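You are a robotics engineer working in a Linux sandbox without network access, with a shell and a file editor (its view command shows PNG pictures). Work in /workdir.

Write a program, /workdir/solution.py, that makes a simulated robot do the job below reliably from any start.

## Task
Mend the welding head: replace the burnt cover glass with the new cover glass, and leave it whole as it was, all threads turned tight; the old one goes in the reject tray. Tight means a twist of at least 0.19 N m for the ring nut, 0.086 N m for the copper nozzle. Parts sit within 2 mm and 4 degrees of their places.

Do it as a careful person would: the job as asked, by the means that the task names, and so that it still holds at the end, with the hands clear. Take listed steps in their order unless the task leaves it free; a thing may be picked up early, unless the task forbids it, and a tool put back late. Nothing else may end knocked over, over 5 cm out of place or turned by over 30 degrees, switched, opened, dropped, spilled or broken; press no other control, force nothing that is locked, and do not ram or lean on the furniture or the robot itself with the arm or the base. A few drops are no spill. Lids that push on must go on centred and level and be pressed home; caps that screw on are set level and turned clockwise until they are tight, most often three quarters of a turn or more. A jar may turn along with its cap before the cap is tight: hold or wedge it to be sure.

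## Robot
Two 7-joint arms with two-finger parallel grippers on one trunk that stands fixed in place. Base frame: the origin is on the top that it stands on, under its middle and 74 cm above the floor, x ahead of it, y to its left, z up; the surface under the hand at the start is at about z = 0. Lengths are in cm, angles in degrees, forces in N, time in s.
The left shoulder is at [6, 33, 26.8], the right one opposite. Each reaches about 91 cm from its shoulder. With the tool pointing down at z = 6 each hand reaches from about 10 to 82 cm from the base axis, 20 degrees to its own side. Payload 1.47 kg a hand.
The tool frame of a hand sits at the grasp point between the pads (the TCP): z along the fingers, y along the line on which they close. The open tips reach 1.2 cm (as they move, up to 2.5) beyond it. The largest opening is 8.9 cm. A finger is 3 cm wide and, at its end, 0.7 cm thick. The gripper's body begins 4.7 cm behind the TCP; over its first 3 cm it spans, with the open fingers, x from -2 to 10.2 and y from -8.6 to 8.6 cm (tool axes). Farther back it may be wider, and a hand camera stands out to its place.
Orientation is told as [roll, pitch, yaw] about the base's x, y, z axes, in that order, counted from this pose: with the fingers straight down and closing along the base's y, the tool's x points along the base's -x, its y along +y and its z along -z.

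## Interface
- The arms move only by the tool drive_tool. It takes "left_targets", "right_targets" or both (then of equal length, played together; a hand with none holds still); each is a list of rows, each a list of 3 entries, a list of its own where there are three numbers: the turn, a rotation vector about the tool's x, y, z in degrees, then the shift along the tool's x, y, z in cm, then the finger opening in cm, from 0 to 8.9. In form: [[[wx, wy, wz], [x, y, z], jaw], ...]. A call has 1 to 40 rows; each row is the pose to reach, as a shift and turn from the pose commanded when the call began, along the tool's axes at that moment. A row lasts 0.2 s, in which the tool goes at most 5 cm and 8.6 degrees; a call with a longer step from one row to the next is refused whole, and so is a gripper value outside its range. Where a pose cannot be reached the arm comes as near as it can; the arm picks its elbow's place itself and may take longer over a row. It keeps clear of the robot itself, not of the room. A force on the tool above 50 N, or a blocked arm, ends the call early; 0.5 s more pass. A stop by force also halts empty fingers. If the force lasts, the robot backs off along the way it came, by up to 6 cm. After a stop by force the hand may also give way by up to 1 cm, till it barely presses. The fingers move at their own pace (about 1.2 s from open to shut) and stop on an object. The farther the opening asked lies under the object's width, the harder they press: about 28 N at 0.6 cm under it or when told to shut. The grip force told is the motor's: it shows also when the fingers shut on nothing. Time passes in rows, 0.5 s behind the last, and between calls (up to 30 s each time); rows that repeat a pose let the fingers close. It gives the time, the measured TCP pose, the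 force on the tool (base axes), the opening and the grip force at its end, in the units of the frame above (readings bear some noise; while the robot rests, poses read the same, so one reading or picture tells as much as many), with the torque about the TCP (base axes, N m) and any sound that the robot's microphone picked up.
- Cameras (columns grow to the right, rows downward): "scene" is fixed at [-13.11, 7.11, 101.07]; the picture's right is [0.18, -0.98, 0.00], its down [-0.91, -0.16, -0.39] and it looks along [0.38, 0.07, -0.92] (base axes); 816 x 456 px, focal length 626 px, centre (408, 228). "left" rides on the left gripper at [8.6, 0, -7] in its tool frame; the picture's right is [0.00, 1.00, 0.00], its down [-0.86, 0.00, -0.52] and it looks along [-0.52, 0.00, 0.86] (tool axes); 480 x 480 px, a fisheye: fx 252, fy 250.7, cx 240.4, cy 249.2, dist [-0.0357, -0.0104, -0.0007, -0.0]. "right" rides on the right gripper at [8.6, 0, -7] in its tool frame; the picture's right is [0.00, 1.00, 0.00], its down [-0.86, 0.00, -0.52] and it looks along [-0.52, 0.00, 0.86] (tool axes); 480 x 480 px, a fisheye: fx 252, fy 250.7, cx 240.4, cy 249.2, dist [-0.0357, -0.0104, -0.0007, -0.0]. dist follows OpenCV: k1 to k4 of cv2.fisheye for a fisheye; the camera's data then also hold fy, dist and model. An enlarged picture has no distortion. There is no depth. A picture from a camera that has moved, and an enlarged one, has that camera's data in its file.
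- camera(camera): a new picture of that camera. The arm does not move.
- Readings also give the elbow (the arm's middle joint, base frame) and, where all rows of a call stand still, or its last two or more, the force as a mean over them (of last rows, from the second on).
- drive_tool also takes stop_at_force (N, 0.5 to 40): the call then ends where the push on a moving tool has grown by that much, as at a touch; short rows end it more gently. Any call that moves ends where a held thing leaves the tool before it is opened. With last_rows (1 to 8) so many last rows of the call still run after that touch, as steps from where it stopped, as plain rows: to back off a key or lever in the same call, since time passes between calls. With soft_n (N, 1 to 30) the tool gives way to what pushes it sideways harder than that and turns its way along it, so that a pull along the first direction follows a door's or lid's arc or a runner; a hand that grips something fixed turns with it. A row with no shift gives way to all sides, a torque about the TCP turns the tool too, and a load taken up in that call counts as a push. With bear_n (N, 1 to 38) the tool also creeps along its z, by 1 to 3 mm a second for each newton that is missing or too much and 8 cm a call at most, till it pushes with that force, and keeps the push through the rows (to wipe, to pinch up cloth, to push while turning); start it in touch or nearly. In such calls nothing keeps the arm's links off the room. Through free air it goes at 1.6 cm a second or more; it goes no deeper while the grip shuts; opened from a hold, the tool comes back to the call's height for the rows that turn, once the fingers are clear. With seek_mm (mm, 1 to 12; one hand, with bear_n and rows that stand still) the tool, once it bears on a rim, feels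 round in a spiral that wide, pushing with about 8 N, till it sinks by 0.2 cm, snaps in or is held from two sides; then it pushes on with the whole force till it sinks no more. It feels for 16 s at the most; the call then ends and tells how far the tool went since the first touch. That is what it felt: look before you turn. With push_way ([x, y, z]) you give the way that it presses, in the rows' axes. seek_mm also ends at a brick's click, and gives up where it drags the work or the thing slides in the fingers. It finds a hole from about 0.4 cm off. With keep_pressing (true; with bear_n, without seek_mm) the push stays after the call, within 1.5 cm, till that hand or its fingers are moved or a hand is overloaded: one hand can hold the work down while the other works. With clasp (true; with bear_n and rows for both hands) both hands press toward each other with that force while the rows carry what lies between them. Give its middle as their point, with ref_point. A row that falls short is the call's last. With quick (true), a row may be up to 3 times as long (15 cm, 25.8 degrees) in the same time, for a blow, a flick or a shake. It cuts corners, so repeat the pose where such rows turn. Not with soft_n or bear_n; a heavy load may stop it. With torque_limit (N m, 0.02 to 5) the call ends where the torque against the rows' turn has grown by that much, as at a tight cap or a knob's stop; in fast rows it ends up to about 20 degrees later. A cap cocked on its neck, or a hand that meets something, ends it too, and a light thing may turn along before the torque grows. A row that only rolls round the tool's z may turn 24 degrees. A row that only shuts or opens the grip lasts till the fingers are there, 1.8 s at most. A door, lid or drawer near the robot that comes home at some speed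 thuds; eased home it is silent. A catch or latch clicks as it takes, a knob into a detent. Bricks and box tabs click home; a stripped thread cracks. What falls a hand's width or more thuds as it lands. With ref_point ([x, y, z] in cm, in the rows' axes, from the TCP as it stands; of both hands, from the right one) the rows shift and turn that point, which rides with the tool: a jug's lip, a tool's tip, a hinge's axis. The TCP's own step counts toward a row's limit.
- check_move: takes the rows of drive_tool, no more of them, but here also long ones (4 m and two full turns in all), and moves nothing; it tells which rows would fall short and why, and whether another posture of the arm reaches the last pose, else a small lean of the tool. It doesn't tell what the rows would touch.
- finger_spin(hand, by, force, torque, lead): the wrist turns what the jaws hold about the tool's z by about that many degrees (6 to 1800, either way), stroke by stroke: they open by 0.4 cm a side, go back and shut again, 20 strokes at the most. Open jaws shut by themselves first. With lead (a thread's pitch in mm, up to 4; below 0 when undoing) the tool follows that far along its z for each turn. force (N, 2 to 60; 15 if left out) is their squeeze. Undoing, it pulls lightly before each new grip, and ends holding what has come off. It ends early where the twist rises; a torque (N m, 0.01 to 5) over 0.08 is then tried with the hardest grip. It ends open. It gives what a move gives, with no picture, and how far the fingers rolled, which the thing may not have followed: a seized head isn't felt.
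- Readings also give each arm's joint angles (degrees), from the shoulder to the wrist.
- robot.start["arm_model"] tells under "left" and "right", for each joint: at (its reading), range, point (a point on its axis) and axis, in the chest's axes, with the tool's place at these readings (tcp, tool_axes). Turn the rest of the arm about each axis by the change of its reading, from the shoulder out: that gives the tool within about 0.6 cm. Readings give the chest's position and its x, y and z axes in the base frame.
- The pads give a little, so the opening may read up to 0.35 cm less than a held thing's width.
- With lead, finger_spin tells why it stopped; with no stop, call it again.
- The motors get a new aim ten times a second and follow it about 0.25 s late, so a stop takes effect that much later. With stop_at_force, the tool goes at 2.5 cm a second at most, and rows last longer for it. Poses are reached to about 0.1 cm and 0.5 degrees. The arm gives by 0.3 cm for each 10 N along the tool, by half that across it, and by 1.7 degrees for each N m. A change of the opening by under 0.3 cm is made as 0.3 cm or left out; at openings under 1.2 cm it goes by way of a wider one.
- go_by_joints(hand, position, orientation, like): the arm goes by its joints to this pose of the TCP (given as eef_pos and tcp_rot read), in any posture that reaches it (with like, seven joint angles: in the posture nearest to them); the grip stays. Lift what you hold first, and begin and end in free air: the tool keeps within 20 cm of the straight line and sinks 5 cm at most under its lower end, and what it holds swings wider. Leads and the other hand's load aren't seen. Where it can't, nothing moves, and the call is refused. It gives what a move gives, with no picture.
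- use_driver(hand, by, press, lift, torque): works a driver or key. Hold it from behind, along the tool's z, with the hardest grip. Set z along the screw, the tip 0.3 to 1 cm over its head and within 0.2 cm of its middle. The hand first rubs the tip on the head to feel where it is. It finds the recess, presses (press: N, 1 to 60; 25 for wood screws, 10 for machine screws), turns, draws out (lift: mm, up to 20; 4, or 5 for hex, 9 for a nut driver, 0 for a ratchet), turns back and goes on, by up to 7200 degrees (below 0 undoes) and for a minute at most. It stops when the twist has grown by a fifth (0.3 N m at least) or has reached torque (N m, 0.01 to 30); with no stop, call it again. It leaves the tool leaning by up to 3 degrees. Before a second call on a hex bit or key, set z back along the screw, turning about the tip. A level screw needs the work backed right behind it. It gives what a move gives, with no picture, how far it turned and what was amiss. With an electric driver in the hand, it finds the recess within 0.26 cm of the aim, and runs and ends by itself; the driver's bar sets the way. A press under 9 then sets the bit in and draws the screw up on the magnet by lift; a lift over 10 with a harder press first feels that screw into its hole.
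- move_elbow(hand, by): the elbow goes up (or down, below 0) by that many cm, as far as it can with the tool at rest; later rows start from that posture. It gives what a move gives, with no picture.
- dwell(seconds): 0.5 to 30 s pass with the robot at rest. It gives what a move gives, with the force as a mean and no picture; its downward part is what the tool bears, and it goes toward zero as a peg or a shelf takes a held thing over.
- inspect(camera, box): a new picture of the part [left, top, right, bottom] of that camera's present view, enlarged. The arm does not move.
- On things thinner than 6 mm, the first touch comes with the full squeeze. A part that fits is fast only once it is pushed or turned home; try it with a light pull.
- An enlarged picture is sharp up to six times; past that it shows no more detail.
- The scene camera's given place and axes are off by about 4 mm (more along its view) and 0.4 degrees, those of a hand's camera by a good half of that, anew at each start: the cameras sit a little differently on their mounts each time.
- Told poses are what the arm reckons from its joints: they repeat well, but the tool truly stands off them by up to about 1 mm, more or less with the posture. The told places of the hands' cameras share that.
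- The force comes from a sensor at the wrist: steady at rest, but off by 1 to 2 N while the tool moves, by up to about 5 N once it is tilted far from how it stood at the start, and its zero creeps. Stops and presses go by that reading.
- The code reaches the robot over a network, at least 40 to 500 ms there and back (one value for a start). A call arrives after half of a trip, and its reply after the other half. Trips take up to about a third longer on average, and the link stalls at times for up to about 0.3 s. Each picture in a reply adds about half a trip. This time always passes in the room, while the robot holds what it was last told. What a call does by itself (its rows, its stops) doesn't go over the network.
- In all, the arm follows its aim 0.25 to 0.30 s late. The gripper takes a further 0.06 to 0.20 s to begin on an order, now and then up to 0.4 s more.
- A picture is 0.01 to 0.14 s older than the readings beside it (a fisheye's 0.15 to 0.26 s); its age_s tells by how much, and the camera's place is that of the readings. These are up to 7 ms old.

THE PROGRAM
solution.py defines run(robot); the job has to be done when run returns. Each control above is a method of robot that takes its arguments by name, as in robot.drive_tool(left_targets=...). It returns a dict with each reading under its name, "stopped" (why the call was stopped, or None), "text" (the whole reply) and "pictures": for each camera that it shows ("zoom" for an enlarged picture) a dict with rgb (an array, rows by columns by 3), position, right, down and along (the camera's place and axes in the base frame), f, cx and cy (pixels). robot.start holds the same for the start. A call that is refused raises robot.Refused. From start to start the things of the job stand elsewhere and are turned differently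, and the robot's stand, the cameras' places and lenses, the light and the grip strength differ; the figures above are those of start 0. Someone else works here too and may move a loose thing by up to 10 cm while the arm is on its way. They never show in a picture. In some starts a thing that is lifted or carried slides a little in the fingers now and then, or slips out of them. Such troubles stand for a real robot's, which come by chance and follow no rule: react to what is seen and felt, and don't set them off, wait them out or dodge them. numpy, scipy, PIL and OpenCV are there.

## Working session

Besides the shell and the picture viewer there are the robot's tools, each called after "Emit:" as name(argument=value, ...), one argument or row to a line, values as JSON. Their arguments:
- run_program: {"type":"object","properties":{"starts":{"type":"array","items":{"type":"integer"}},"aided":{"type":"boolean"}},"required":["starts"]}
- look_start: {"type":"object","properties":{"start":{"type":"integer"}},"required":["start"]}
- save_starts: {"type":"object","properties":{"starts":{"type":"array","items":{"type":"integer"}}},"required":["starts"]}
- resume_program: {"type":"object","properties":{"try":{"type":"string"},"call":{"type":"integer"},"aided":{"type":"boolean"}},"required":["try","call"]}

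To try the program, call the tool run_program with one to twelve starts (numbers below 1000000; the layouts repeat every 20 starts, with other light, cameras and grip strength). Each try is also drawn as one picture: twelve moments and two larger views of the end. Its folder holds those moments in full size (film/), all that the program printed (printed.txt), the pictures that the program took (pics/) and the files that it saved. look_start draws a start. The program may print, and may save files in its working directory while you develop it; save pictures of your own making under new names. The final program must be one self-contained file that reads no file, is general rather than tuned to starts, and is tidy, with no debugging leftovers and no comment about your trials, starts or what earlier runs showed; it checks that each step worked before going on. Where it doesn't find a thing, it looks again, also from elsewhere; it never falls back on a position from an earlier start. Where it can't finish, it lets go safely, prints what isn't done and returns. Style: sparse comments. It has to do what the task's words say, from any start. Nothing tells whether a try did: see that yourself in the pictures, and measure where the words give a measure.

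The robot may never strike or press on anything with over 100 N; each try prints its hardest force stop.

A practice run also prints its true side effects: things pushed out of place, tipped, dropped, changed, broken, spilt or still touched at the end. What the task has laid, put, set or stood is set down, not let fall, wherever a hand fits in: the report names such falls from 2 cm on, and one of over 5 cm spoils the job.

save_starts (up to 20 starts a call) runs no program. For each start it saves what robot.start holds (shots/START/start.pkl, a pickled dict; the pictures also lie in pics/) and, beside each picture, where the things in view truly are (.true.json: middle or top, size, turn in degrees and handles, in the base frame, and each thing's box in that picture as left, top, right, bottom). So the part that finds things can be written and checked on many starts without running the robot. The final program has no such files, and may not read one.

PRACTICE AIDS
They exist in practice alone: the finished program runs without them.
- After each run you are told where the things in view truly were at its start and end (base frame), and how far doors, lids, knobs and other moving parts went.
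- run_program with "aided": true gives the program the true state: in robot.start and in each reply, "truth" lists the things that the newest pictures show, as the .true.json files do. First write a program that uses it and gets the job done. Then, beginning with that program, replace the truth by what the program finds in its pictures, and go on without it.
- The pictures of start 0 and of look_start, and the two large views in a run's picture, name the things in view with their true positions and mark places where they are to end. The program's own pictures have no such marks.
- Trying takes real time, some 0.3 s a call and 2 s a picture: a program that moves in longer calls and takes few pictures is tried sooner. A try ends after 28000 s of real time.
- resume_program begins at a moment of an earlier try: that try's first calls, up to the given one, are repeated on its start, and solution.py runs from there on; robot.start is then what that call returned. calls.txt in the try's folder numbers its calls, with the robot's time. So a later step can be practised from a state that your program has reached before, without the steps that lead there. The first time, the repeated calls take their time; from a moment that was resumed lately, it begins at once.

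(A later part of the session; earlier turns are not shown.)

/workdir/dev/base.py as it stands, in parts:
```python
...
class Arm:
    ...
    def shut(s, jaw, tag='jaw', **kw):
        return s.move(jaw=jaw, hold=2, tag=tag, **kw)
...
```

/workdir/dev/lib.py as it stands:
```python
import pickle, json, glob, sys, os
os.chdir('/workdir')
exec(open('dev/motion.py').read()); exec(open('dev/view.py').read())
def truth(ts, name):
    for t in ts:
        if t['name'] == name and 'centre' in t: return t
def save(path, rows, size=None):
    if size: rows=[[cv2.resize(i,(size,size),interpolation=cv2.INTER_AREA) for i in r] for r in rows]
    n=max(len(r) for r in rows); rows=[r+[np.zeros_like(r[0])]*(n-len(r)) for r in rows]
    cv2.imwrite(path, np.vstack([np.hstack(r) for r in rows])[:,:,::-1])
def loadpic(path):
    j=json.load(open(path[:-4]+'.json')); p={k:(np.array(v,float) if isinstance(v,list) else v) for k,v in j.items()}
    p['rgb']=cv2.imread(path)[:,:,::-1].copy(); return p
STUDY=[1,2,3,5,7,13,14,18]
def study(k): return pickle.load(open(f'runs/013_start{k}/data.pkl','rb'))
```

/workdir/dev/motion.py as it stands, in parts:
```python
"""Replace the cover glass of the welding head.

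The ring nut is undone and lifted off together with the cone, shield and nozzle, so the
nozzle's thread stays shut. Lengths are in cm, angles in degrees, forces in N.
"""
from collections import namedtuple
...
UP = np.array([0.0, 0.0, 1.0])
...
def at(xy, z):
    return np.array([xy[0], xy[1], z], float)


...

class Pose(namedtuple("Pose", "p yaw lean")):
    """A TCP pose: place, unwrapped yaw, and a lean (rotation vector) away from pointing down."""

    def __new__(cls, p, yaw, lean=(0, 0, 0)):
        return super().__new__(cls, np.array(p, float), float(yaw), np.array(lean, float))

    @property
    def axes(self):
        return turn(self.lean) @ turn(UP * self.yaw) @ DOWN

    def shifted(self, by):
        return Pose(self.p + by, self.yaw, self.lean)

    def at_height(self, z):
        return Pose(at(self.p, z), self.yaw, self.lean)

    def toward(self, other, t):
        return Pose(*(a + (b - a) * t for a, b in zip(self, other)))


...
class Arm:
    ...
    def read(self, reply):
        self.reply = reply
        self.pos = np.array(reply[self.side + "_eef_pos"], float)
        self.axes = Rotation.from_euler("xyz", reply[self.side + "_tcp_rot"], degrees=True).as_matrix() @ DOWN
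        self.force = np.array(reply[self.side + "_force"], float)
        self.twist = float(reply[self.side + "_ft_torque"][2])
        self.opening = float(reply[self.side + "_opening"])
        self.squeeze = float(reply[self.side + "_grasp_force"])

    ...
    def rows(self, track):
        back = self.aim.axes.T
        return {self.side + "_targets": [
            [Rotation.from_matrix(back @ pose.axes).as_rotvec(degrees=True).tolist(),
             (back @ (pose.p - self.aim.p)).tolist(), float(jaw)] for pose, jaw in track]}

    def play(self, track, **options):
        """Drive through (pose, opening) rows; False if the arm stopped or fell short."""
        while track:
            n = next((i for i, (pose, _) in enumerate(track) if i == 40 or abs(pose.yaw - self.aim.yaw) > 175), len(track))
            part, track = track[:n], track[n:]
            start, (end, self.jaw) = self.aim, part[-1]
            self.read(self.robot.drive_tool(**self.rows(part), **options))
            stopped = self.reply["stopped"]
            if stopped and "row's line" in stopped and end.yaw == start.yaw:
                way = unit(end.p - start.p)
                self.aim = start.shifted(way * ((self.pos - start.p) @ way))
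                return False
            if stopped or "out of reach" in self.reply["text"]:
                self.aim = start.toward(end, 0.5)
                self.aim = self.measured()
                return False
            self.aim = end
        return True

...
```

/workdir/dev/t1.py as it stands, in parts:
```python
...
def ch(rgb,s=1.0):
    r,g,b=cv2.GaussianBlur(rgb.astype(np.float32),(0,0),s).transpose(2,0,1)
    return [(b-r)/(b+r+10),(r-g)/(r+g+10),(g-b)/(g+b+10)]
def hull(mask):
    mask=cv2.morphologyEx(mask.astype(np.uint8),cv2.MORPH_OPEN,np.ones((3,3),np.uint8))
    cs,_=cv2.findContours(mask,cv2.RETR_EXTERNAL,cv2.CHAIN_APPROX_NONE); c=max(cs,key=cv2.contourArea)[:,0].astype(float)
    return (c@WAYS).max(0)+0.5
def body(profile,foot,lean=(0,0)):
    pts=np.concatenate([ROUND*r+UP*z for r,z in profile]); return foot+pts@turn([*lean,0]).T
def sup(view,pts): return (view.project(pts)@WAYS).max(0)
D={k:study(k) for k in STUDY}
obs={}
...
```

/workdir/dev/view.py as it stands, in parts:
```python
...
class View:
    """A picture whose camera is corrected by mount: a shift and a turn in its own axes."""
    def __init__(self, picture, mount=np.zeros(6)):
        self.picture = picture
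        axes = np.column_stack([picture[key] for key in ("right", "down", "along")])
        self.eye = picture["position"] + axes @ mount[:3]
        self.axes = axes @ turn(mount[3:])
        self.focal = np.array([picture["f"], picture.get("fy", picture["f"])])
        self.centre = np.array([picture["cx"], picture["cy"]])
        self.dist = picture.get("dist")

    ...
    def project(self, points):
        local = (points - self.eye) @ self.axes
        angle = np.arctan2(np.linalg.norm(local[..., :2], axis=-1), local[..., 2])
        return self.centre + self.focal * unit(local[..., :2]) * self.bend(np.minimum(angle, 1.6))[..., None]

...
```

```bash
cd /workdir && cat > dev/t2.py <<'E'
exec(open('/workdir/dev/t1.py').read().split("if __name__")[0])
NOZ=[(1.12,14.3),(1.12,14.95),(0.4,17.27)]
GL=[(1.4,0),(1.5,0.1),(1.5,1.5),(1.4,1.6)]
def cm(view,pts,h): return (sup(view,pts)-h)*np.linalg.norm(pts.mean(0)-view.eye)/view.focal[0]
for sel in ([0,1,2,3],[1,2,3],[2,3]):
  print(sel); E=[]
  for k in STUDY:
    H,hs=obs[k]; hs=[hs[i] for i in sel]
    def res(p):
        return np.concatenate([cm(View(pic,p[2:]),body(NOZ,at(p,0)),h) for pic,h in hs]+[p[2:]/np.array([.2,.2,.3,.25,.25,.25])*0.12])
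    r=least_squares(res,np.r_[H[:2]+0.3,np.zeros(6)]); m=r.x[2:]
    s=f'{k:2d} head err {np.round(r.x[:2]-H[:2],2)} m {m.round(2)} rms {np.sqrt((r.fun[:-6]**2).mean()):.3f}'
    for x in D[k][5:7]:
        G=np.array(truth(D[k][0]['truth'],'new cover glass')['centre'])
        if k==2: continue
        h=hull(ch(x['pic']['rgb'])[0]>0.4); v=View(x['pic'],m)
        q=least_squares(lambda p:cm(v,body(GL,at(p,0)),h),G[:2]); 
        q3=least_squares(lambda p:cm(v,body(GL,p),h),at(G,0)); 
        s+=f' | {np.round(q.x-G[:2],2)} {np.sqrt((q.fun**2).mean()):.3f} z{q3.x[2]:.2f}'; E.append(q.x-G[:2])
    print(s)
  print(np.mean(E,0),np.std(E,0))
E
python3 dev/t2.py
```

```text
[0, 1, 2, 3]
 1 head err [-0.03  0.  ] m [ 0.08  0.05 -0.02 -0.04 -0.02 -0.04] rms 0.022 | [-0.04  0.02] 0.033 z0.02 | [-0.04  0.04] 0.037 z0.15
 2 head err [-0.01  0.05] m [ 0.21  0.08 -0.18  0.19  0.17  0.05] rms 0.026
 3 head err [-0.05 -0.06] m [-0.31  0.    0.08  0.   -0.2  -0.03] rms 0.022 | [-0.11 -0.  ] 0.039 z-0.12 | [-0.07 -0.  ] 0.027 z0.05
 5 head err [ 0.01 -0.03] m [-0.06  0.03 -0.27  0.12  0.06  0.05] rms 0.021 | [-0.01 -0.03] 0.033 z-0.01 | [-0.02 -0.06] 0.031 z0.09
 7 head err [-0.04  0.05] m [-0.01 -0.18  0.11 -0.04  0.08  0.05] rms 0.029 | [-0.06  0.07] 0.020 z0.05 | [-0.12  0.06] 0.025 z0.11
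13 head err [ 0.08 -0.04] m [-0.12  0.28 -0.21  0.16  0.12  0.11] rms 0.029 | [ 0.08 -0.07] 0.034 z0.00 | [-0.02 -0.12] 0.031 z0.09
14 head err [0.04 0.02] m [ 0.01 -0.03 -0.26  0.01  0.13  0.07] rms 0.029 | [ 0.05 -0.01] 0.029 z0.22 | [ 0.07 -0.04] 0.060 z0.31
18 head err [0.02 0.01] m [ 0.15 -0.04 -0.17  0.13 -0.   -0.05] rms 0.026 | [ 0.06 -0.  ] 0.036 z0.14 | [0.05 0.  ] 0.044 z0.21
[-0.01347214 -0.00900438] [0.06224525 0.05078166]
[1, 2, 3]
 1 head err [-0.02  0.01] m [ 0.08  0.05 -0.03 -0.03  0.02 -0.01] rms 0.024 | [-0.04  0.03] 0.033 z0.03 | [-0.04  0.05] 0.037 z0.16
 2 head err [-0.04  0.05] m [ 0.23  0.06 -0.2   0.16  0.06 -0.02] rms 0.026
 3 head err [-0.05 -0.02] m [-0.3   0.    0.02  0.04 -0.15 -0.01] rms 0.021 | [-0.13  0.02] 0.038 z-0.07 | [-0.06  0.01] 0.031 z0.10
 5 head err [ 0.02 -0.04] m [-0.07  0.03 -0.24  0.09  0.07  0.06] rms 0.023 | [ 0.   -0.03] 0.033 z-0.03 | [-0.01 -0.07] 0.030 z0.08
 7 head err [-0.06  0.07] m [ 0.01 -0.19  0.06 -0.02  0.03  0.02] rms 0.030 | [-0.08  0.07] 0.021 z0.09 | [-0.13  0.07] 0.031 z0.15
13 head err [ 0.05 -0.07] m [-0.1   0.25 -0.2   0.09 -0.05 -0.  ] rms 0.022 | [ 0.07 -0.11] 0.034 z-0.01 | [-0.04 -0.14] 0.030 z0.08
14 head err [0.02 0.03] m [ 0.02 -0.04 -0.28  0.01  0.05  0.02] rms 0.031 | [ 0.03 -0.02] 0.030 z0.23 | [ 0.06 -0.03] 0.062 z0.32
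18 head err [0.01 0.02] m [ 0.16 -0.04 -0.21  0.14 -0.03 -0.06] rms 0.028 | [0.04 0.01] 0.037 z0.16 | [0.05 0.01] 0.047 z0.24
[-0.0196329  -0.00915474] [0.06349936 0.06109041]
[2, 3]
 1 head err [-0.02 -0.  ] m [ 0.07  0.06  0.01 -0.01  0.03 -0.  ] rms 0.015 | [-0.04  0.03] 0.033 z-0.01 | [-0.05  0.05] 0.033 z0.12
 2 head err [-0.04  0.04] m [ 0.23  0.04 -0.11  0.03  0.1  -0.  ] rms 0.017
 3 head err [-0.05 -0.03] m [-0.3  -0.    0.07 -0.   -0.13  0.01] rms 0.015 | [-0.12  0.03] 0.039 z-0.11 | [-0.07  0.02] 0.027 z0.06
 5 head err [ 0.03 -0.04] m [-0.05  0.03 -0.2   0.02 -0.01  0.01] rms 0.019 | [ 0.03 -0.04] 0.034 z-0.05 | [-0.01 -0.06] 0.028 z0.05
 7 head err [-0.05  0.05] m [ 0.   -0.16  0.08  0.08 -0.   -0.  ] rms 0.014 | [-0.09  0.06] 0.020 z0.07 | [-0.13  0.06] 0.028 z0.13
13 head err [ 0.05 -0.07] m [-0.09  0.22 -0.12 -0.06 -0.03  0.01] rms 0.017 | [ 0.1  -0.09] 0.035 z-0.07 | [-0.05 -0.12] 0.027 z0.02
14 head err [0.02 0.01] m [ 0.03 -0.03 -0.23  0.04  0.02  0.  ] rms 0.019 | [ 0.04 -0.03] 0.027 z0.19 | [ 0.05 -0.04] 0.055 z0.28
18 head err [0.   0.02] m [ 0.15 -0.06 -0.12  0.06  0.06 -0.01] rms 0.018 | [0.07 0.02] 0.034 z0.09 | [0.03 0.03] 0.037 z0.16
[-0.0160103  -0.00610444] [0.06926834 0.05518121]
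```

```bash
cd /workdir && cat > dev/t3.py <<'E'
exec(open('/workdir/dev/t2.py').read().split("for sel")[0])
np.set_printoptions(linewidth=200,suppress=True)
M={}
for k in STUDY:
    H,hs=obs[k]; hs=hs[1:]
    def res(p):
        return np.concatenate([cm(View(pic,p[2:]),body(NOZ,at(p,0)),h) for pic,h in hs]+[p[2:]/np.array([.2,.2,.3,.25,.25,.25])*0.12])
    M[k]=least_squares(res,np.r_[H[:2]+0.3,np.zeros(6)]).x[2:]
if __name__=='__main__':
  ims=[]
  for k in (1,7,14):
    row=[]
    for x in (D[k][5],D[k][6],D[k][8]):
        G=np.array(truth(x['truth'],'new cover glass')['centre'])-0.8*UP
        mask=ch(x['pic']['rgb'])[0]>0.4; h=hull(mask); v=View(x['pic'],M[k])
        q=least_squares(lambda p:cm(v,body(GL,at(p,G[2])),h),G[:2]); print(k,(q.fun*100).round().astype(int))
        S=4; c=v.project(at(q.x,G[2]+.8)); o=(c-150).astype(int).clip(0)
        im=cv2.resize(x['pic']['rgb'][o[1]:o[1]+300,o[0]:o[0]+300],None,fx=S,fy=S,interpolation=cv2.INTER_CUBIC)
        for u in v.project(body(GL,at(q.x,G[2]))): cv2.circle(im,tuple(((u-o+.5)*S).astype(int)),2,(255,255,0),-1)
        row.append(im)
    ims.append(row)
  save('/tmp/a.png',ims[:1]+ims[2:],660)
E
python3 dev/t3.py
```

```text
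1 [-1 -1 -1 -1 -1 -1 -1 -1 -1  0 -1 -1 -1 -1 -1 -1 -1 -1  0  0 10  6  1 -1 -2 -3 -4 -3 -4 -3 -3 -1  1  6 11  0]
1 [ 1 -1 -2 -3 -3 -3 -4 -5 -5 -4 -5 -5 -4 -4 -3 -3 -2 -2  0  1  5  0 -2 -4 -4 -5 -5 -4 -5 -5 -5 -4 -3  0  4  3]
1 [ 2  0 -2 -3 -1 -1 -2 -3 -3 -1 -3 -3 -2 -2 -2 -2 -2  0  3  2  6  2 -1 -2 -3 -4 -4 -4 -4 -3 -3 -2 -1  2  6  3]
7 [ 0 -1 -1 -1 -1 -1 -1 -2 -2 -1 -2 -2 -1 -1 -1 -1 -1 -1  0  1  5  2  1 -2 -2 -3 -3 -3 -3 -3 -2 -1  1  3  5  0]
7 [ 1 -1 -2 -2 -3 -3 -4 -5 -4 -4 -5 -5 -4 -4 -3 -2 -2 -1  0  2  0 -2 -2 -3 -3 -4 -4 -4 -4 -4 -3 -2 -2 -3 -1  1]
7 [ 4  1 -1 -1 -1 -1 -1 -2 -2 -2 -2 -2 -2 -1 -2 -2 -2  0  3  3 12  5  0 -2 -3 -4 -4 -3 -4 -4 -2 -2  0  2  6  4]
14 [-2 -2 -2 -3 -3 -3 -3 -4 -4 -3 -4 -3 -3 -3 -3 -2 -2 -2 -1  0  4  0 -2 -3 -4 -4 -4 -4 -4 -4 -4 -3 -1  1  5 -1]
14 [-2 -4 -5 -6 -7 -7 -8 -9 -9 -8 -8 -9 -8 -7 -6 -6 -5 -4 -2  1 -1 -4 -6 -6 -7 -7 -7 -7 -7 -7 -7 -7 -5 -4 -1  2]
14 [ 2 -1 -5 -6 -6 -6 -7 -8 -7 -6 -7 -8 -7 -7 -7 -7 -5 -1  1  2  4 -1 -5 -6 -7 -7 -8 -6 -7 -7 -7 -6 -4 -2  1  1]
```

View /tmp/a.png

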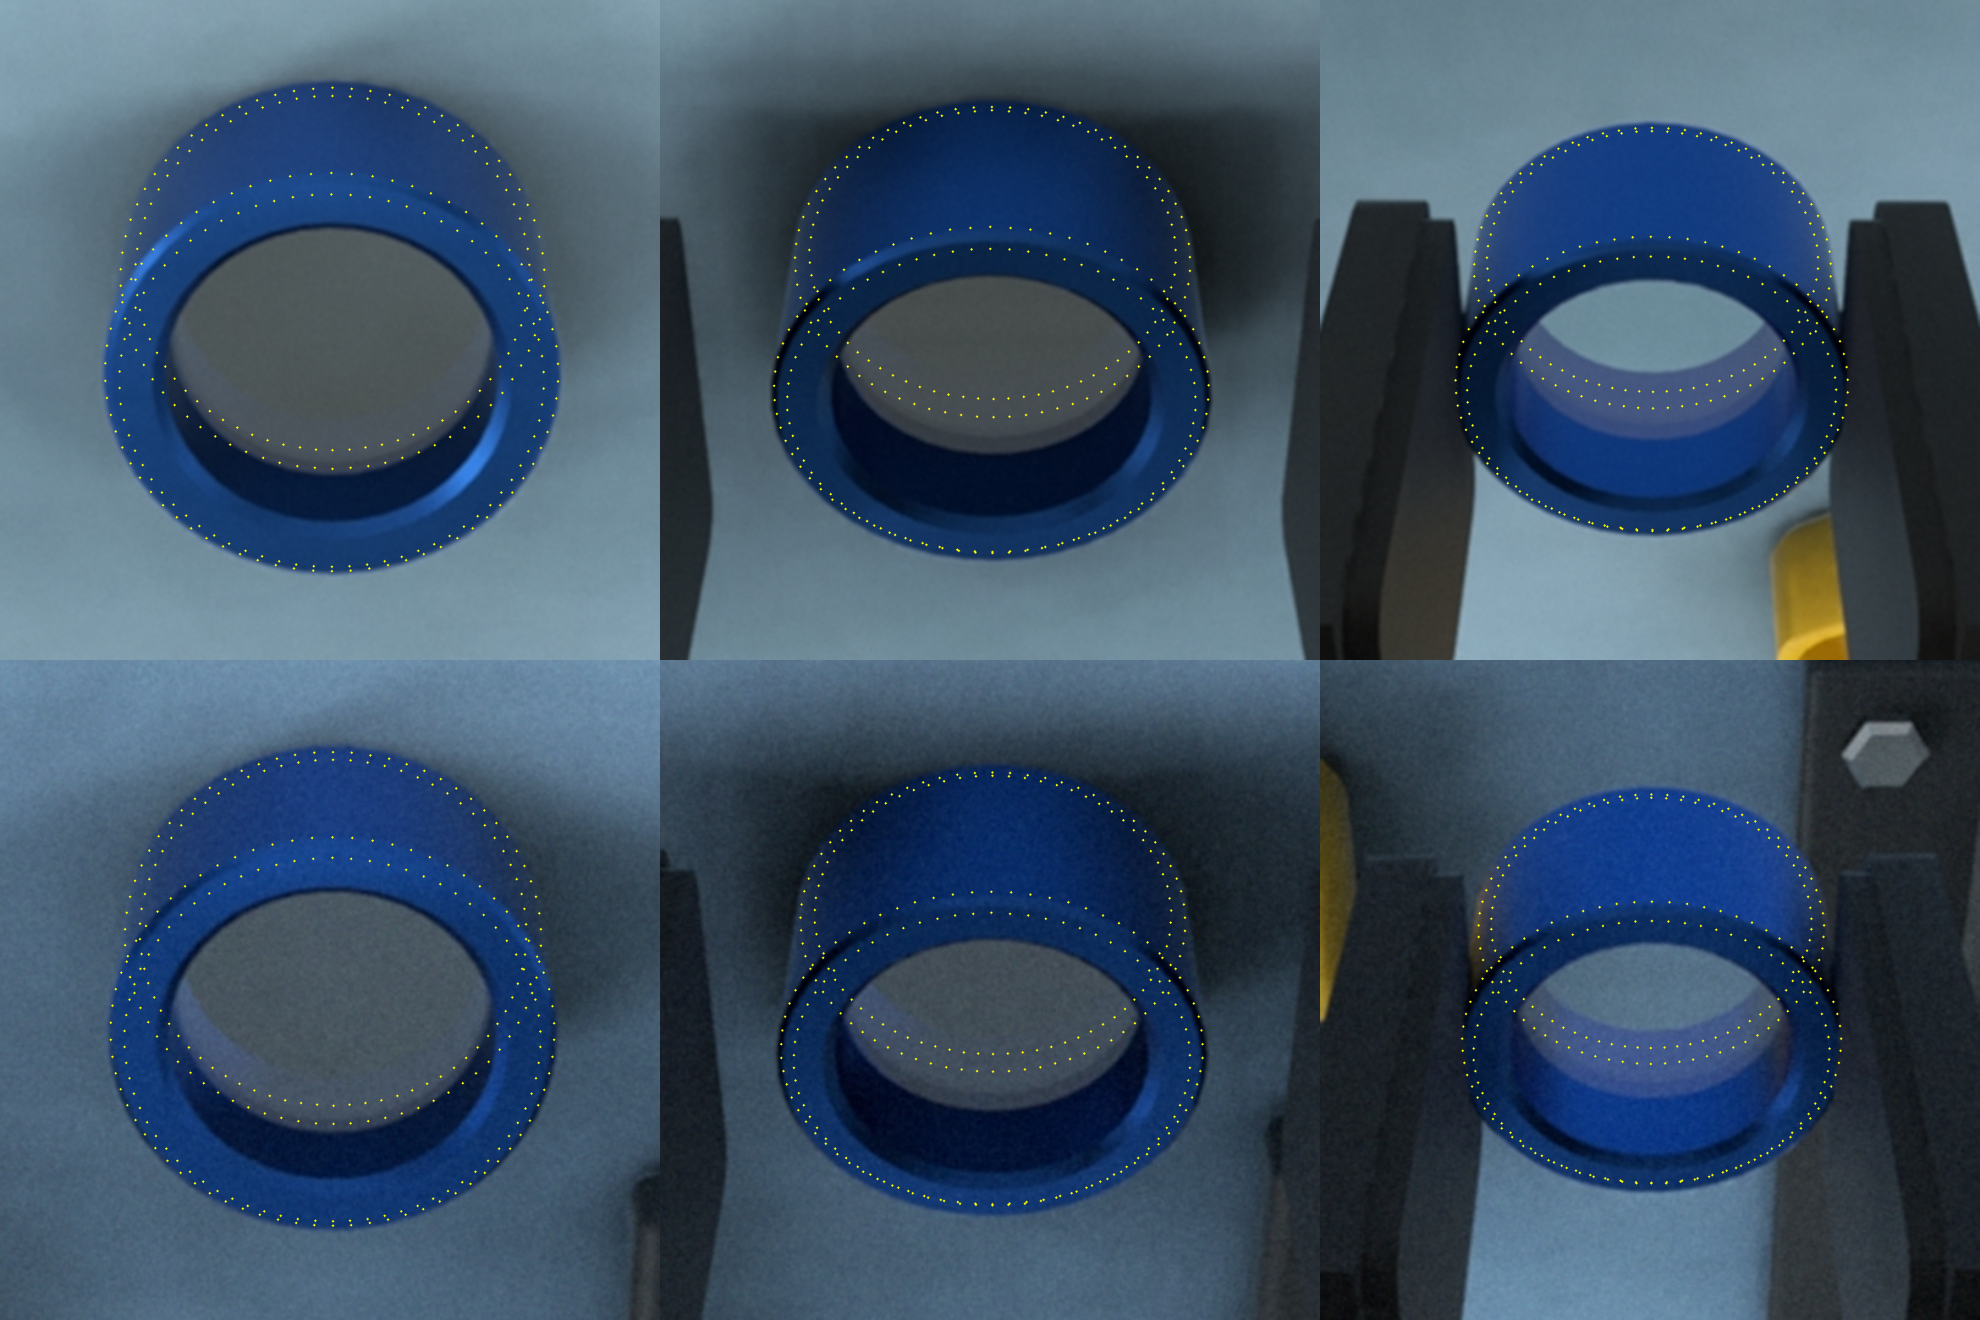

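```bash
cd /workdir && cat > dev/t4.py <<'E'
exec(open('/workdir/dev/t3.py').read().split("if __name__")[0])
GL=[(1.46,0),(1.51,0.05),(1.51,1.55),(1.46,1.6)]
GL=[(r,z-.8) for r,z in GL]
for k in (1,3,7,13,14):
    print(k)
    for x in D[k][6:12]:
        G=np.array(truth(x['truth'],'new cover glass')['centre'])
        h=hull(ch(x['pic']['rgb'])[0]>0.42); v=View(x['pic'],M[k]); A=x['axes']
        base=x['pos']+A[:,2]*2.6
        def res(p): return np.r_[cm(v,body(GL,base+A@p[:3],(A[:,1]*p[3])[:2]),h), p[0]*0.0,p[3]*0.003]
        q=least_squares(res,np.zeros(4),loss='soft_l1',f_scale=0.015)
        print('  ',x['tag'][:9].ljust(9),q.x.round(2),'true',(A.T@(G-base)).round(2), np.median(abs(q.fun)).round(3))
E
python3 dev/t4.py
```

```text
1
   glass low [-0.01 -0.    0.1  -2.68] true [-0.02 -0.05  0.05] 0.006
   held      [-0.02  0.    0.1  -2.42] true [-0.01  0.05 -0.01] 0.005
   held      [-0.03 -0.01  0.11 -2.45] true [-0.02 -0.03 -0.04] 0.006
   held      [-0.05  0.08  0.17 -2.98] true [-0.02  0.14  0.03] 0.007
   held      [-0.02  0.01  0.14 -2.53] true [-0.02 -0.05  0.01] 0.006
   held      [ 0.   -0.    0.1  -3.17] true [-0.   -0.03  0.01] 0.008
3
   glass low [-0.02  0.08  0.06 -2.41] true [-0.01  0.07 -0.04] 0.006
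   held      [-0.06  0.04  0.18 -2.51] true [ 0.    0.12 -0.  ] 0.007
   held      [-0.06  0.04  0.22 -2.9 ] true [0.05 0.04 0.04] 0.007
   held      [-0.12  0.01  0.23 -1.01] true [ 0.03  0.06 -0.05] 0.013
   held      [-0.08  0.05  0.55 -2.79] true [0.05 0.1  0.34] 0.009
   held      [-0.02  0.05  0.5  -4.37] true [0.05 0.01 0.33] 0.011
7
   glass low [ 0.12  0.04  0.02 -1.7 ] true [ 0.04 -0.03 -0.04] 0.002
   held      [ 0.07  0.04  0.13 -2.73] true [ 0.06 -0.01 -0.03] 0.006
   held      [ 0.03  0.03  0.13 -2.8 ] true [ 0.05 -0.01 -0.05] 0.008
   held      [-0.    0.03  0.11 -2.32] true [-0.    0.04 -0.01] 0.006
   held      [ 0.07  0.05  0.13 -2.71] true [ 0.14 -0.02  0.  ] 0.008
   held      [ 0.12  0.04  0.04 -2.72] true [ 0.12 -0.   -0.02] 0.007
13
   glass low [-0.1  -0.13  0.11 -2.96] true [-0.04  0.01 -0.02] 0.007
   held      [-0.22 -0.05  0.11 -2.99] true [0.02 0.05 0.01] 0.008
   held      [-0.18 -0.05  0.16 -2.9 ] true [-0.05  0.05  0.03] 0.009
   held      [-0.28 -0.01  0.18 -2.51] true [ 0.02  0.06 -0.01] 0.009
   held      [-0.23 -0.01  0.14 -2.93] true [-0.03  0.06  0.02] 0.01
   held      [-0.16 -0.05  0.11 -3.44] true [-0.05  0.04  0.  ] 0.01
14
   glass low [ 0.08 -0.07 -0.18 -2.91] true [ 0.04 -0.04 -0.07] 0.005
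   held      [ 0.05  0.02 -0.08 -2.69] true [0.07 0.05 0.01] 0.006
   held      [ 0.01  0.04 -0.09 -3.07] true [ 0.07 -0.02 -0.03] 0.011
   held      [-0.05  0.05  0.   -1.66] true [-0.01  0.04 -0.11] 0.008
   held      [-0.03  0.03 -0.07 -2.92] true [-0.    0.06 -0.08] 0.009
   held      [ 0.07  0.02 -0.1  -3.31] true [ 0.01 -0.03  0.  ] 0.006
```

```bash
cd /workdir && cat > dev/t5.py <<'E'
exec(open('/workdir/dev/t3.py').read().split("if __name__")[0])
def rect(v,z,c,half,S):
    g=np.stack(np.meshgrid(np.arange(-half,half,1/S)+c[0],np.arange(-half,half,1/S)+c[1],indexing='xy'),-1)
    uv=v.project(np.concatenate([g,np.full(g.shape[:2]+(1,),z)],-1)).astype(np.float32)
    im=cv2.remap(v.picture['rgb'],uv[...,0],uv[...,1],cv2.INTER_CUBIC)
    for t in range(-half,half,2):
        im[(t+half)*S,::4]=(255,0,0) if t else (0,255,0); im[::4,(t+half)*S]=(255,0,0) if t else (0,255,0)
    return im
v=View(D[1][0]['pic'],M[1])
save('/tmp/a.png',[[rect(v,z,(27,10),14,23) for z in (0.8,4,5.7)]])
GL0=[1.46,0.05,1.51,0.05,1.46]
O=[]
for k in (1,5,7,13,18):
    for x in D[k][5:9]:
        G=np.array(truth(x['truth'],'new cover glass')['centre']); O.append((View(x['pic'],M[k]),hull(ch(x['pic']['rgb'])[0]>0.42),G))
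def res(p):
    prof=[(p[0]-p[1],-.8),(p[0],-.8+p[1]),(p[0],.8-p[2]),(p[0]-p[2],.8)]
    return np.concatenate([cm(v,body(prof,G+at(p[3+2*i:],0)),h) for i,(v,h,G) in enumerate(O)])
print(least_squares(res,np.r_[1.5,.05,.05,np.zeros(2*len(O))],loss='soft_l1',f_scale=0.015).x[:3])
E
python3 dev/t5.py; grep -h "fall short" -r runs/*/printed.txt | head -3 | cut -c1-400
```

```text
[1.47249875 0.00461793 0.00916234]
dict_keys(['stopped', 'text', 'right hand would fall short', 'truth', 'pictures'])
right hand would fall short: row 1 (row 1: the arm would meet the other arm; short by 0.0 cm and 26.0 degrees; no clear posture reaches the last pose from here; it does with the tool turned by [8.0, 29.0, 0.0] degrees about the base axes)
right hand would fall short: row 1 (row 1: the arm would meet the other arm; short by 0.0 cm and 10.0 degrees; no clear posture reaches the last pose from here; it does with the tool turned by [-5.0, 14.0, 0.0] degrees about the base axes)
```

View /tmp/a.png

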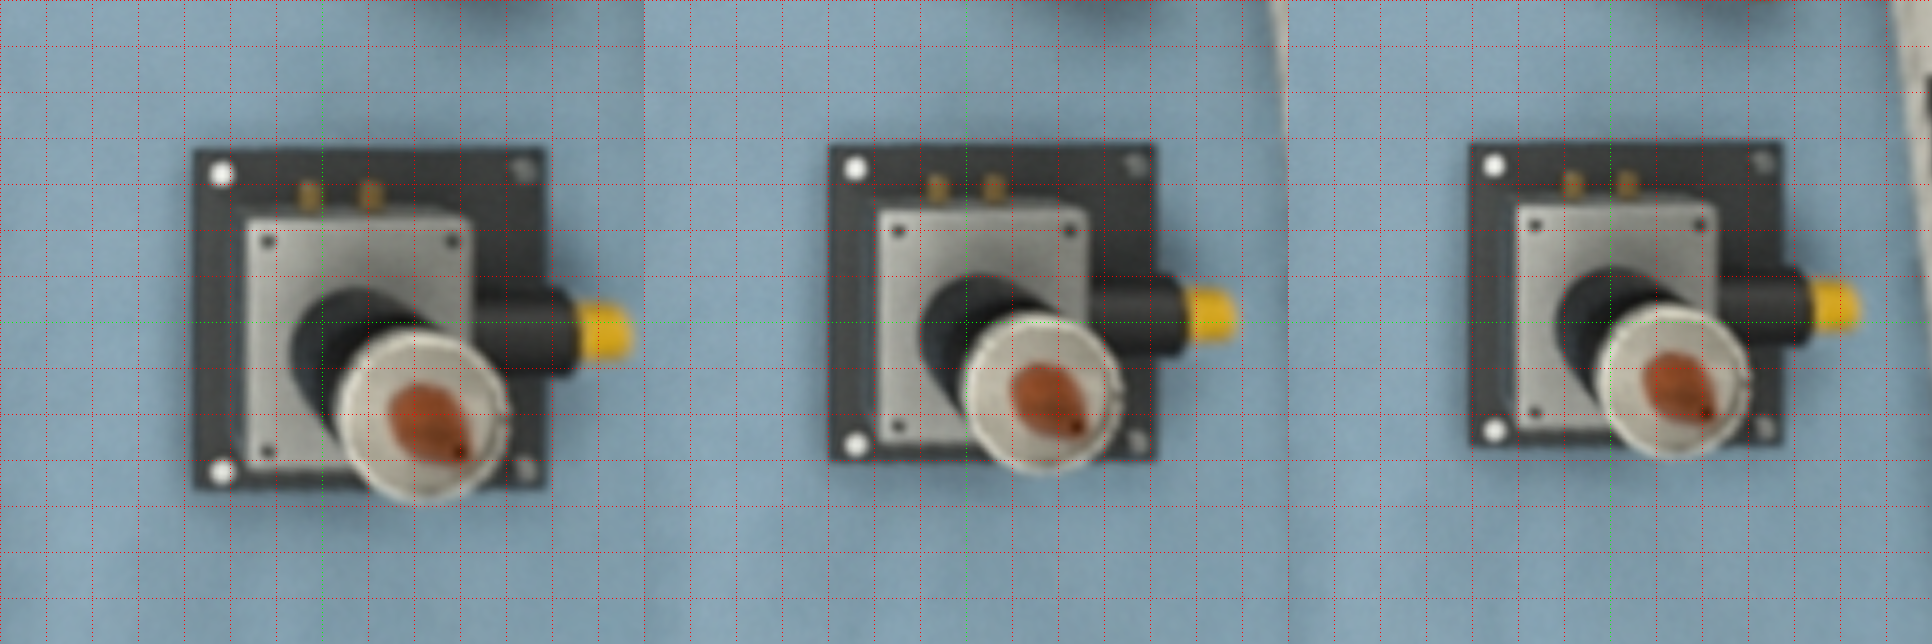

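```bash
cd /workdir && cat > dev/main.py <<'E'
"""Replace the cover glass of the welding head.

The ring nut is undone and lifted off together with the cone, shield and nozzle, so the
nozzle's thread stays shut. Lengths are in cm, angles in degrees, forces in N.
"""
from collections import namedtuple

import cv2
import numpy as np
from scipy import ndimage
from scipy.optimize import least_squares
from scipy.spatial.transform import Rotation

UP = np.array([0.0, 0.0, 1.0])
DOWN = np.diag([-1.0, 1.0, -1.0])
SHOULDER = {"left": np.array([6.0, 33.0]), "right": np.array([6.0, -33.0])}


class Trouble(Exception):
    pass


def unit(v):
    return v / np.maximum(np.linalg.norm(v, axis=-1, keepdims=True), 1e-9)


def at(xy, z):
    return np.array([xy[0], xy[1], z], float)


def turn(rotvec):
    return Rotation.from_rotvec(rotvec, degrees=True).as_matrix()


def bearing(v):
    return float(np.degrees(np.arctan2(v[1], v[0])))


def heading(angle):
    return np.array([np.cos(np.radians(angle)), np.sin(np.radians(angle)), 0.0])


def apart(a, b):
    return float(np.hypot(a[0] - b[0], a[1] - b[1]))


ROUND = np.array([heading(angle) for angle in range(0, 360, 5)])
WAYS = ROUND[::2, :2].T


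# ---------------------------------------------------------------- parts

class Part(namedtuple("Part", "name rims height grip colour")):
    """A round part. Its rims (radius, z), its height and the TCP's height count from its foot."""

    def points(self, foot, lean=(0, 0, 0)):
        return foot + np.concatenate([ROUND * radius + UP * z for radius, z in self.rims]) @ turn(lean).T


NOZZLE = Part("nose", [(1.12, 0), (1.12, 0.65), (0.4, 2.97)], 3.0, -0.5,
              lambda blue, red, yellow: (red > 0.13) & (yellow < 0.42))
GLASS = Part("new glass", [(1.475, 0), (1.475, 1.6)], 1.6, 3.42,
             lambda blue, red, yellow: blue > 0.34)
BURNT = Part("burnt glass", [(1.475, 0), (1.475, 1.6)], 1.6, 3.4,
             lambda blue, red, yellow: (blue < -0.16) & (red > 0.04) & (red < 0.22) & (yellow < 0.33))
GAS = Part("gas ring", [(1.5, 0), (1.5, 1.0)], 1.0, 2.6,
           lambda blue, red, yellow: (yellow > 0.28) & (red < 0.15))
SEAL = Part("seal ring", [(1.49, 0), (1.49, 0.82), (1.42, 0.9)], 0.9, 2.6,
            lambda blue, red, yellow: red > 0.25)

SEAT = 6.9
NOZZLE_HOME = 14.3
NOZZLE_STANDING = 6.6
NUT_GRIP = 12.9
NUT_PITCH = 0.15
NUT_JAW = 5.8
RING_JAW = 4.2
TRAY_FLOOR = 0.4


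# ---------------------------------------------------------------- arms

class Pose(namedtuple("Pose", "p yaw lean")):
    """A TCP pose: place, unwrapped yaw, and a lean (rotation vector) away from pointing down."""

    def __new__(cls, p, yaw, lean=(0, 0, 0)):
        return super().__new__(cls, np.array(p, float), float(yaw), np.array(lean, float))

    @property
    def axes(self):
        return turn(self.lean) @ turn(UP * self.yaw) @ DOWN

    def shifted(self, by):
        return Pose(self.p + by, self.yaw, self.lean)

    def at_height(self, z):
        return Pose(at(self.p, z), self.yaw, self.lean)

    def toward(self, other, t):
        return Pose(*(a + (b - a) * t for a, b in zip(self, other)))


def path(poses, step, swing, roll):
    """Poses in between, at most step cm and swing degrees apart (roll degrees on the spot)."""
    track = []
    for a, b in zip(poses, poses[1:]):
        shift, lean = np.linalg.norm(b.p - a.p), np.linalg.norm(b.lean - a.lean)
        angle = (abs(b.yaw - a.yaw) + lean) / (roll if shift + lean < 1e-6 else swing)
        count = int(np.ceil(max(shift / step, angle) - 1e-6))
        track += [a.toward(b, (i + 1) / count) for i in range(count)]
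    return track or [poses[-1]]


class Arm:
    def __init__(self, robot, side):
        self.robot, self.side = robot, side
        self.read(robot.start)
        self.aim = self.measured(0.0)
        self.jaw = min(self.opening, 8.9)

    def read(self, reply):
        self.pos = np.array(reply[self.side + "_eef_pos"], float)
        self.axes = Rotation.from_euler("xyz", reply[self.side + "_tcp_rot"], degrees=True).as_matrix() @ DOWN
        self.force = np.array(reply[self.side + "_force"], float)
        self.twist = float(reply[self.side + "_ft_torque"][2])
        self.opening = float(reply[self.side + "_opening"])

    def measured(self, near_yaw):
        normal = np.cross(-UP, self.axes[:, 2])
        lean = unit(normal) * np.degrees(np.arctan2(np.linalg.norm(normal), -self.axes[2, 2]))
        yaw = bearing((turn(-lean) @ self.axes @ DOWN)[:, 0])
        return Pose(self.pos, near_yaw + (yaw - near_yaw + 180) % 360 - 180, lean)

    def rows(self, track):
        back = self.aim.axes.T
        return {self.side + "_targets": [
            [Rotation.from_matrix(back @ pose.axes).as_rotvec(degrees=True).tolist(),
             (back @ (pose.p - self.aim.p)).tolist(), float(self.jaw)] for pose in track]}

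    def play(self, track, **options):
        """Drive through the poses, one a row; False if the arm stopped or fell short."""
        while track:
            count = next((i for i, pose in enumerate(track) if i == 40 or abs(pose.yaw - self.aim.yaw) > 175), None)
            part, track = track[:count], track[count:] if count else []
            start, end = self.aim, part[-1]
            reply = self.robot.drive_tool(**self.rows(part), **options)
            self.read(reply)
            if reply["stopped"] and "row's line" in reply["stopped"] and end.yaw == start.yaw:
                way = unit(end.p - start.p)
                self.aim = start.shifted(way * ((self.pos - start.p) @ way))
                return False
            if reply["stopped"] or "out of reach" in reply["text"]:
                self.aim = self.measured((start.yaw + end.yaw) / 2)
                return False
            self.aim = end
        return True

    def move(self, *poses, step=4.0, rest=0, **options):
        return self.play(path([self.aim, *poses], step, 8.0, 22.6) + [poses[-1]] * rest, **options)

    def set_jaw(self, opening):
        if opening != self.jaw:
            self.jaw = opening
            self.play([self.aim])

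    def reaches(self, *poses):
        track = path([self.aim, *poses], 8.0, 30.0, 30.0)
        return len(track) <= 40 and "fall short" not in self.robot.check_move(**self.rows(track))["text"]

    def park(self):
        """Swing round the shoulder, away from the work."""
        centre, start = SHOULDER[self.side], self.aim
        first, radius = bearing(start.p[:2] - centre), apart(start.p, centre)
        poses = []
        for angle in np.linspace(first, 140, int(abs(140 - first) / 7) + 2)[1:]:
            reach = np.interp(angle, [max(first, 60), 140], [radius, 42])
            height = np.interp(angle, [first, first + 25], [start.p[2], max(start.p[2], 42)])
            poses.append(Pose(at(centre, height) + reach * heading(angle), start.yaw + angle - first))
        self.move(*poses, step=4.9)


# ---------------------------------------------------------------- pictures

Match = namedtuple("Match", "foot lean misfit outline")


class Camera:
    """A picture's camera, corrected by mount: a shift and a turn in its own axes."""

    def __init__(self, picture, mount):
        axes = np.column_stack([picture[key] for key in ("right", "down", "along")])
        self.eye = picture["position"] + axes @ mount[:3]
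        self.axes = axes @ turn(mount[3:])
        self.focal = np.array([picture["f"], picture.get("fy", picture["f"])])
        self.centre = np.array([picture["cx"], picture["cy"]])
        self.dist = picture.get("dist")

    def bend(self, angle):
        if self.dist is None:
            return np.tan(np.minimum(angle, 1.5))
        return angle * np.polyval([*self.dist[::-1], 1.0], np.minimum(angle, 1.5) ** 2)

    def project(self, points):
        local = (points - self.eye) @ self.axes
        angle = np.arctan2(np.linalg.norm(local[..., :2], axis=-1), local[..., 2])
        return self.centre + self.focal * unit(local[..., :2]) * self.bend(angle)[..., None]

    def on_level(self, pixels, z):
        flat = (pixels - self.centre) / self.focal
        angles = np.linspace(0, 1.5, 1500)
        angle = np.interp(np.linalg.norm(flat, axis=-1), self.bend(angles), angles)[..., None]
        rays = np.concatenate([unit(flat) * np.sin(angle), np.cos(angle)], -1) @ self.axes.T
        return self.eye + rays * ((z - self.eye[2]) / np.minimum(rays[..., 2:], -1e-3))

    def pixel_size(self, point):
        return np.linalg.norm(point - self.eye) / self.focal[0]

    def gaps(self, points, outline):
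        """How far the points' outline stands out from the given one, in cm, all round."""
        return ((self.project(points) @ WAYS).max(0) - outline) * self.pixel_size(points.mean(0))


class View(Camera):
    def __init__(self, picture, mount, balance):
        super().__init__(picture, mount)
        self.picture = picture
        self.rgb = cv2.GaussianBlur(picture["rgb"].astype(np.float32), (0, 0), 0.8) * balance
        r, g, b = self.rgb.transpose(2, 0, 1)
        self.tints = (b - r) / (b + r + 10), (r - g) / (r + g + 10), (g - b) / (g + b + 10)

    def sample(self, image, points):
        pixels = self.project(points)
        return ndimage.map_coordinates(image.astype(np.float32), [pixels[..., 1], pixels[..., 0]], order=1)

    def patches(self, mask):
        mask = mask.astype(np.uint8)
        if self.dist is None:
            mask = cv2.morphologyEx(mask, cv2.MORPH_OPEN, np.ones((5, 5), np.uint8))
        borders, _ = cv2.findContours(mask, cv2.RETR_EXTERNAL, cv2.CHAIN_APPROX_NONE)
        return [border[:, 0].astype(np.float32) for border in borders if len(border) > 16]

    def matches(self, part, z, spread=(5, 5, 0, 0, 0), near=None):
        """Fit the part to each patch of its colour, best first. spread frees x, y, z and two leans."""
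        found = []
        for border in self.patches(part.colour(*self.tints)):
            middle = self.on_level((border.min(0) + border.max(0)) / 2, z + part.height / 2)
            if not 1.4 < np.ptp(border, axis=0).max() * self.pixel_size(middle) < 7:
                continue
            outline, start = (border @ WAYS).max(0) + 0.5, at(middle if near is None else near, z)

            def pose(u):
                return start + (u * spread)[:3], at((u * spread)[3:], 0)

            fit = least_squares(lambda u: np.r_[self.gaps(part.points(*pose(u)), outline), 0.01 * u], np.zeros(5),
                                loss="soft_l1", f_scale=0.015, max_nfev=40)
            found.append(Match(*pose(fit.x), np.percentile(abs(fit.fun[:-5]), 75), outline))
        return sorted(found, key=lambda match: match.misfit)

    def shows_wall(self, part, foot):
        """Whether the part's colour is where its wall would face the camera."""
        facing = bearing(self.eye - foot)
        wall = np.array([foot + 1.5 * heading(facing + angle) + UP * part.height * level
                         for angle in range(-40, 41, 8) for level in (0.3, 0.5, 0.75)])
        return self.sample(part.colour(*self.tints), wall).mean() > 0.5


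class Eye:
    """The camera on the working hand."""

    def __init__(self, robot, arm):
        self.robot, self.arm = robot, arm
        self.first = robot.start["pictures"][arm.side]
        self.first_pos, self.first_axes = arm.pos, arm.axes
        self.mount = np.zeros(6)
        palm = np.median(self.first["rgb"][430:460, 180:300].reshape(-1, 3), axis=0) + 1
        self.balance = (palm[1] / palm).astype(np.float32)

    def wide(self):
        return View(self.robot.camera(camera=self.arm.side)["pictures"][self.arm.side], self.mount, self.balance)

    def close(self, point, radius=3.5):
        lens = Camera(self.first, self.mount)
        point = self.first_pos + self.first_axes @ self.arm.axes.T @ (point - self.arm.pos)
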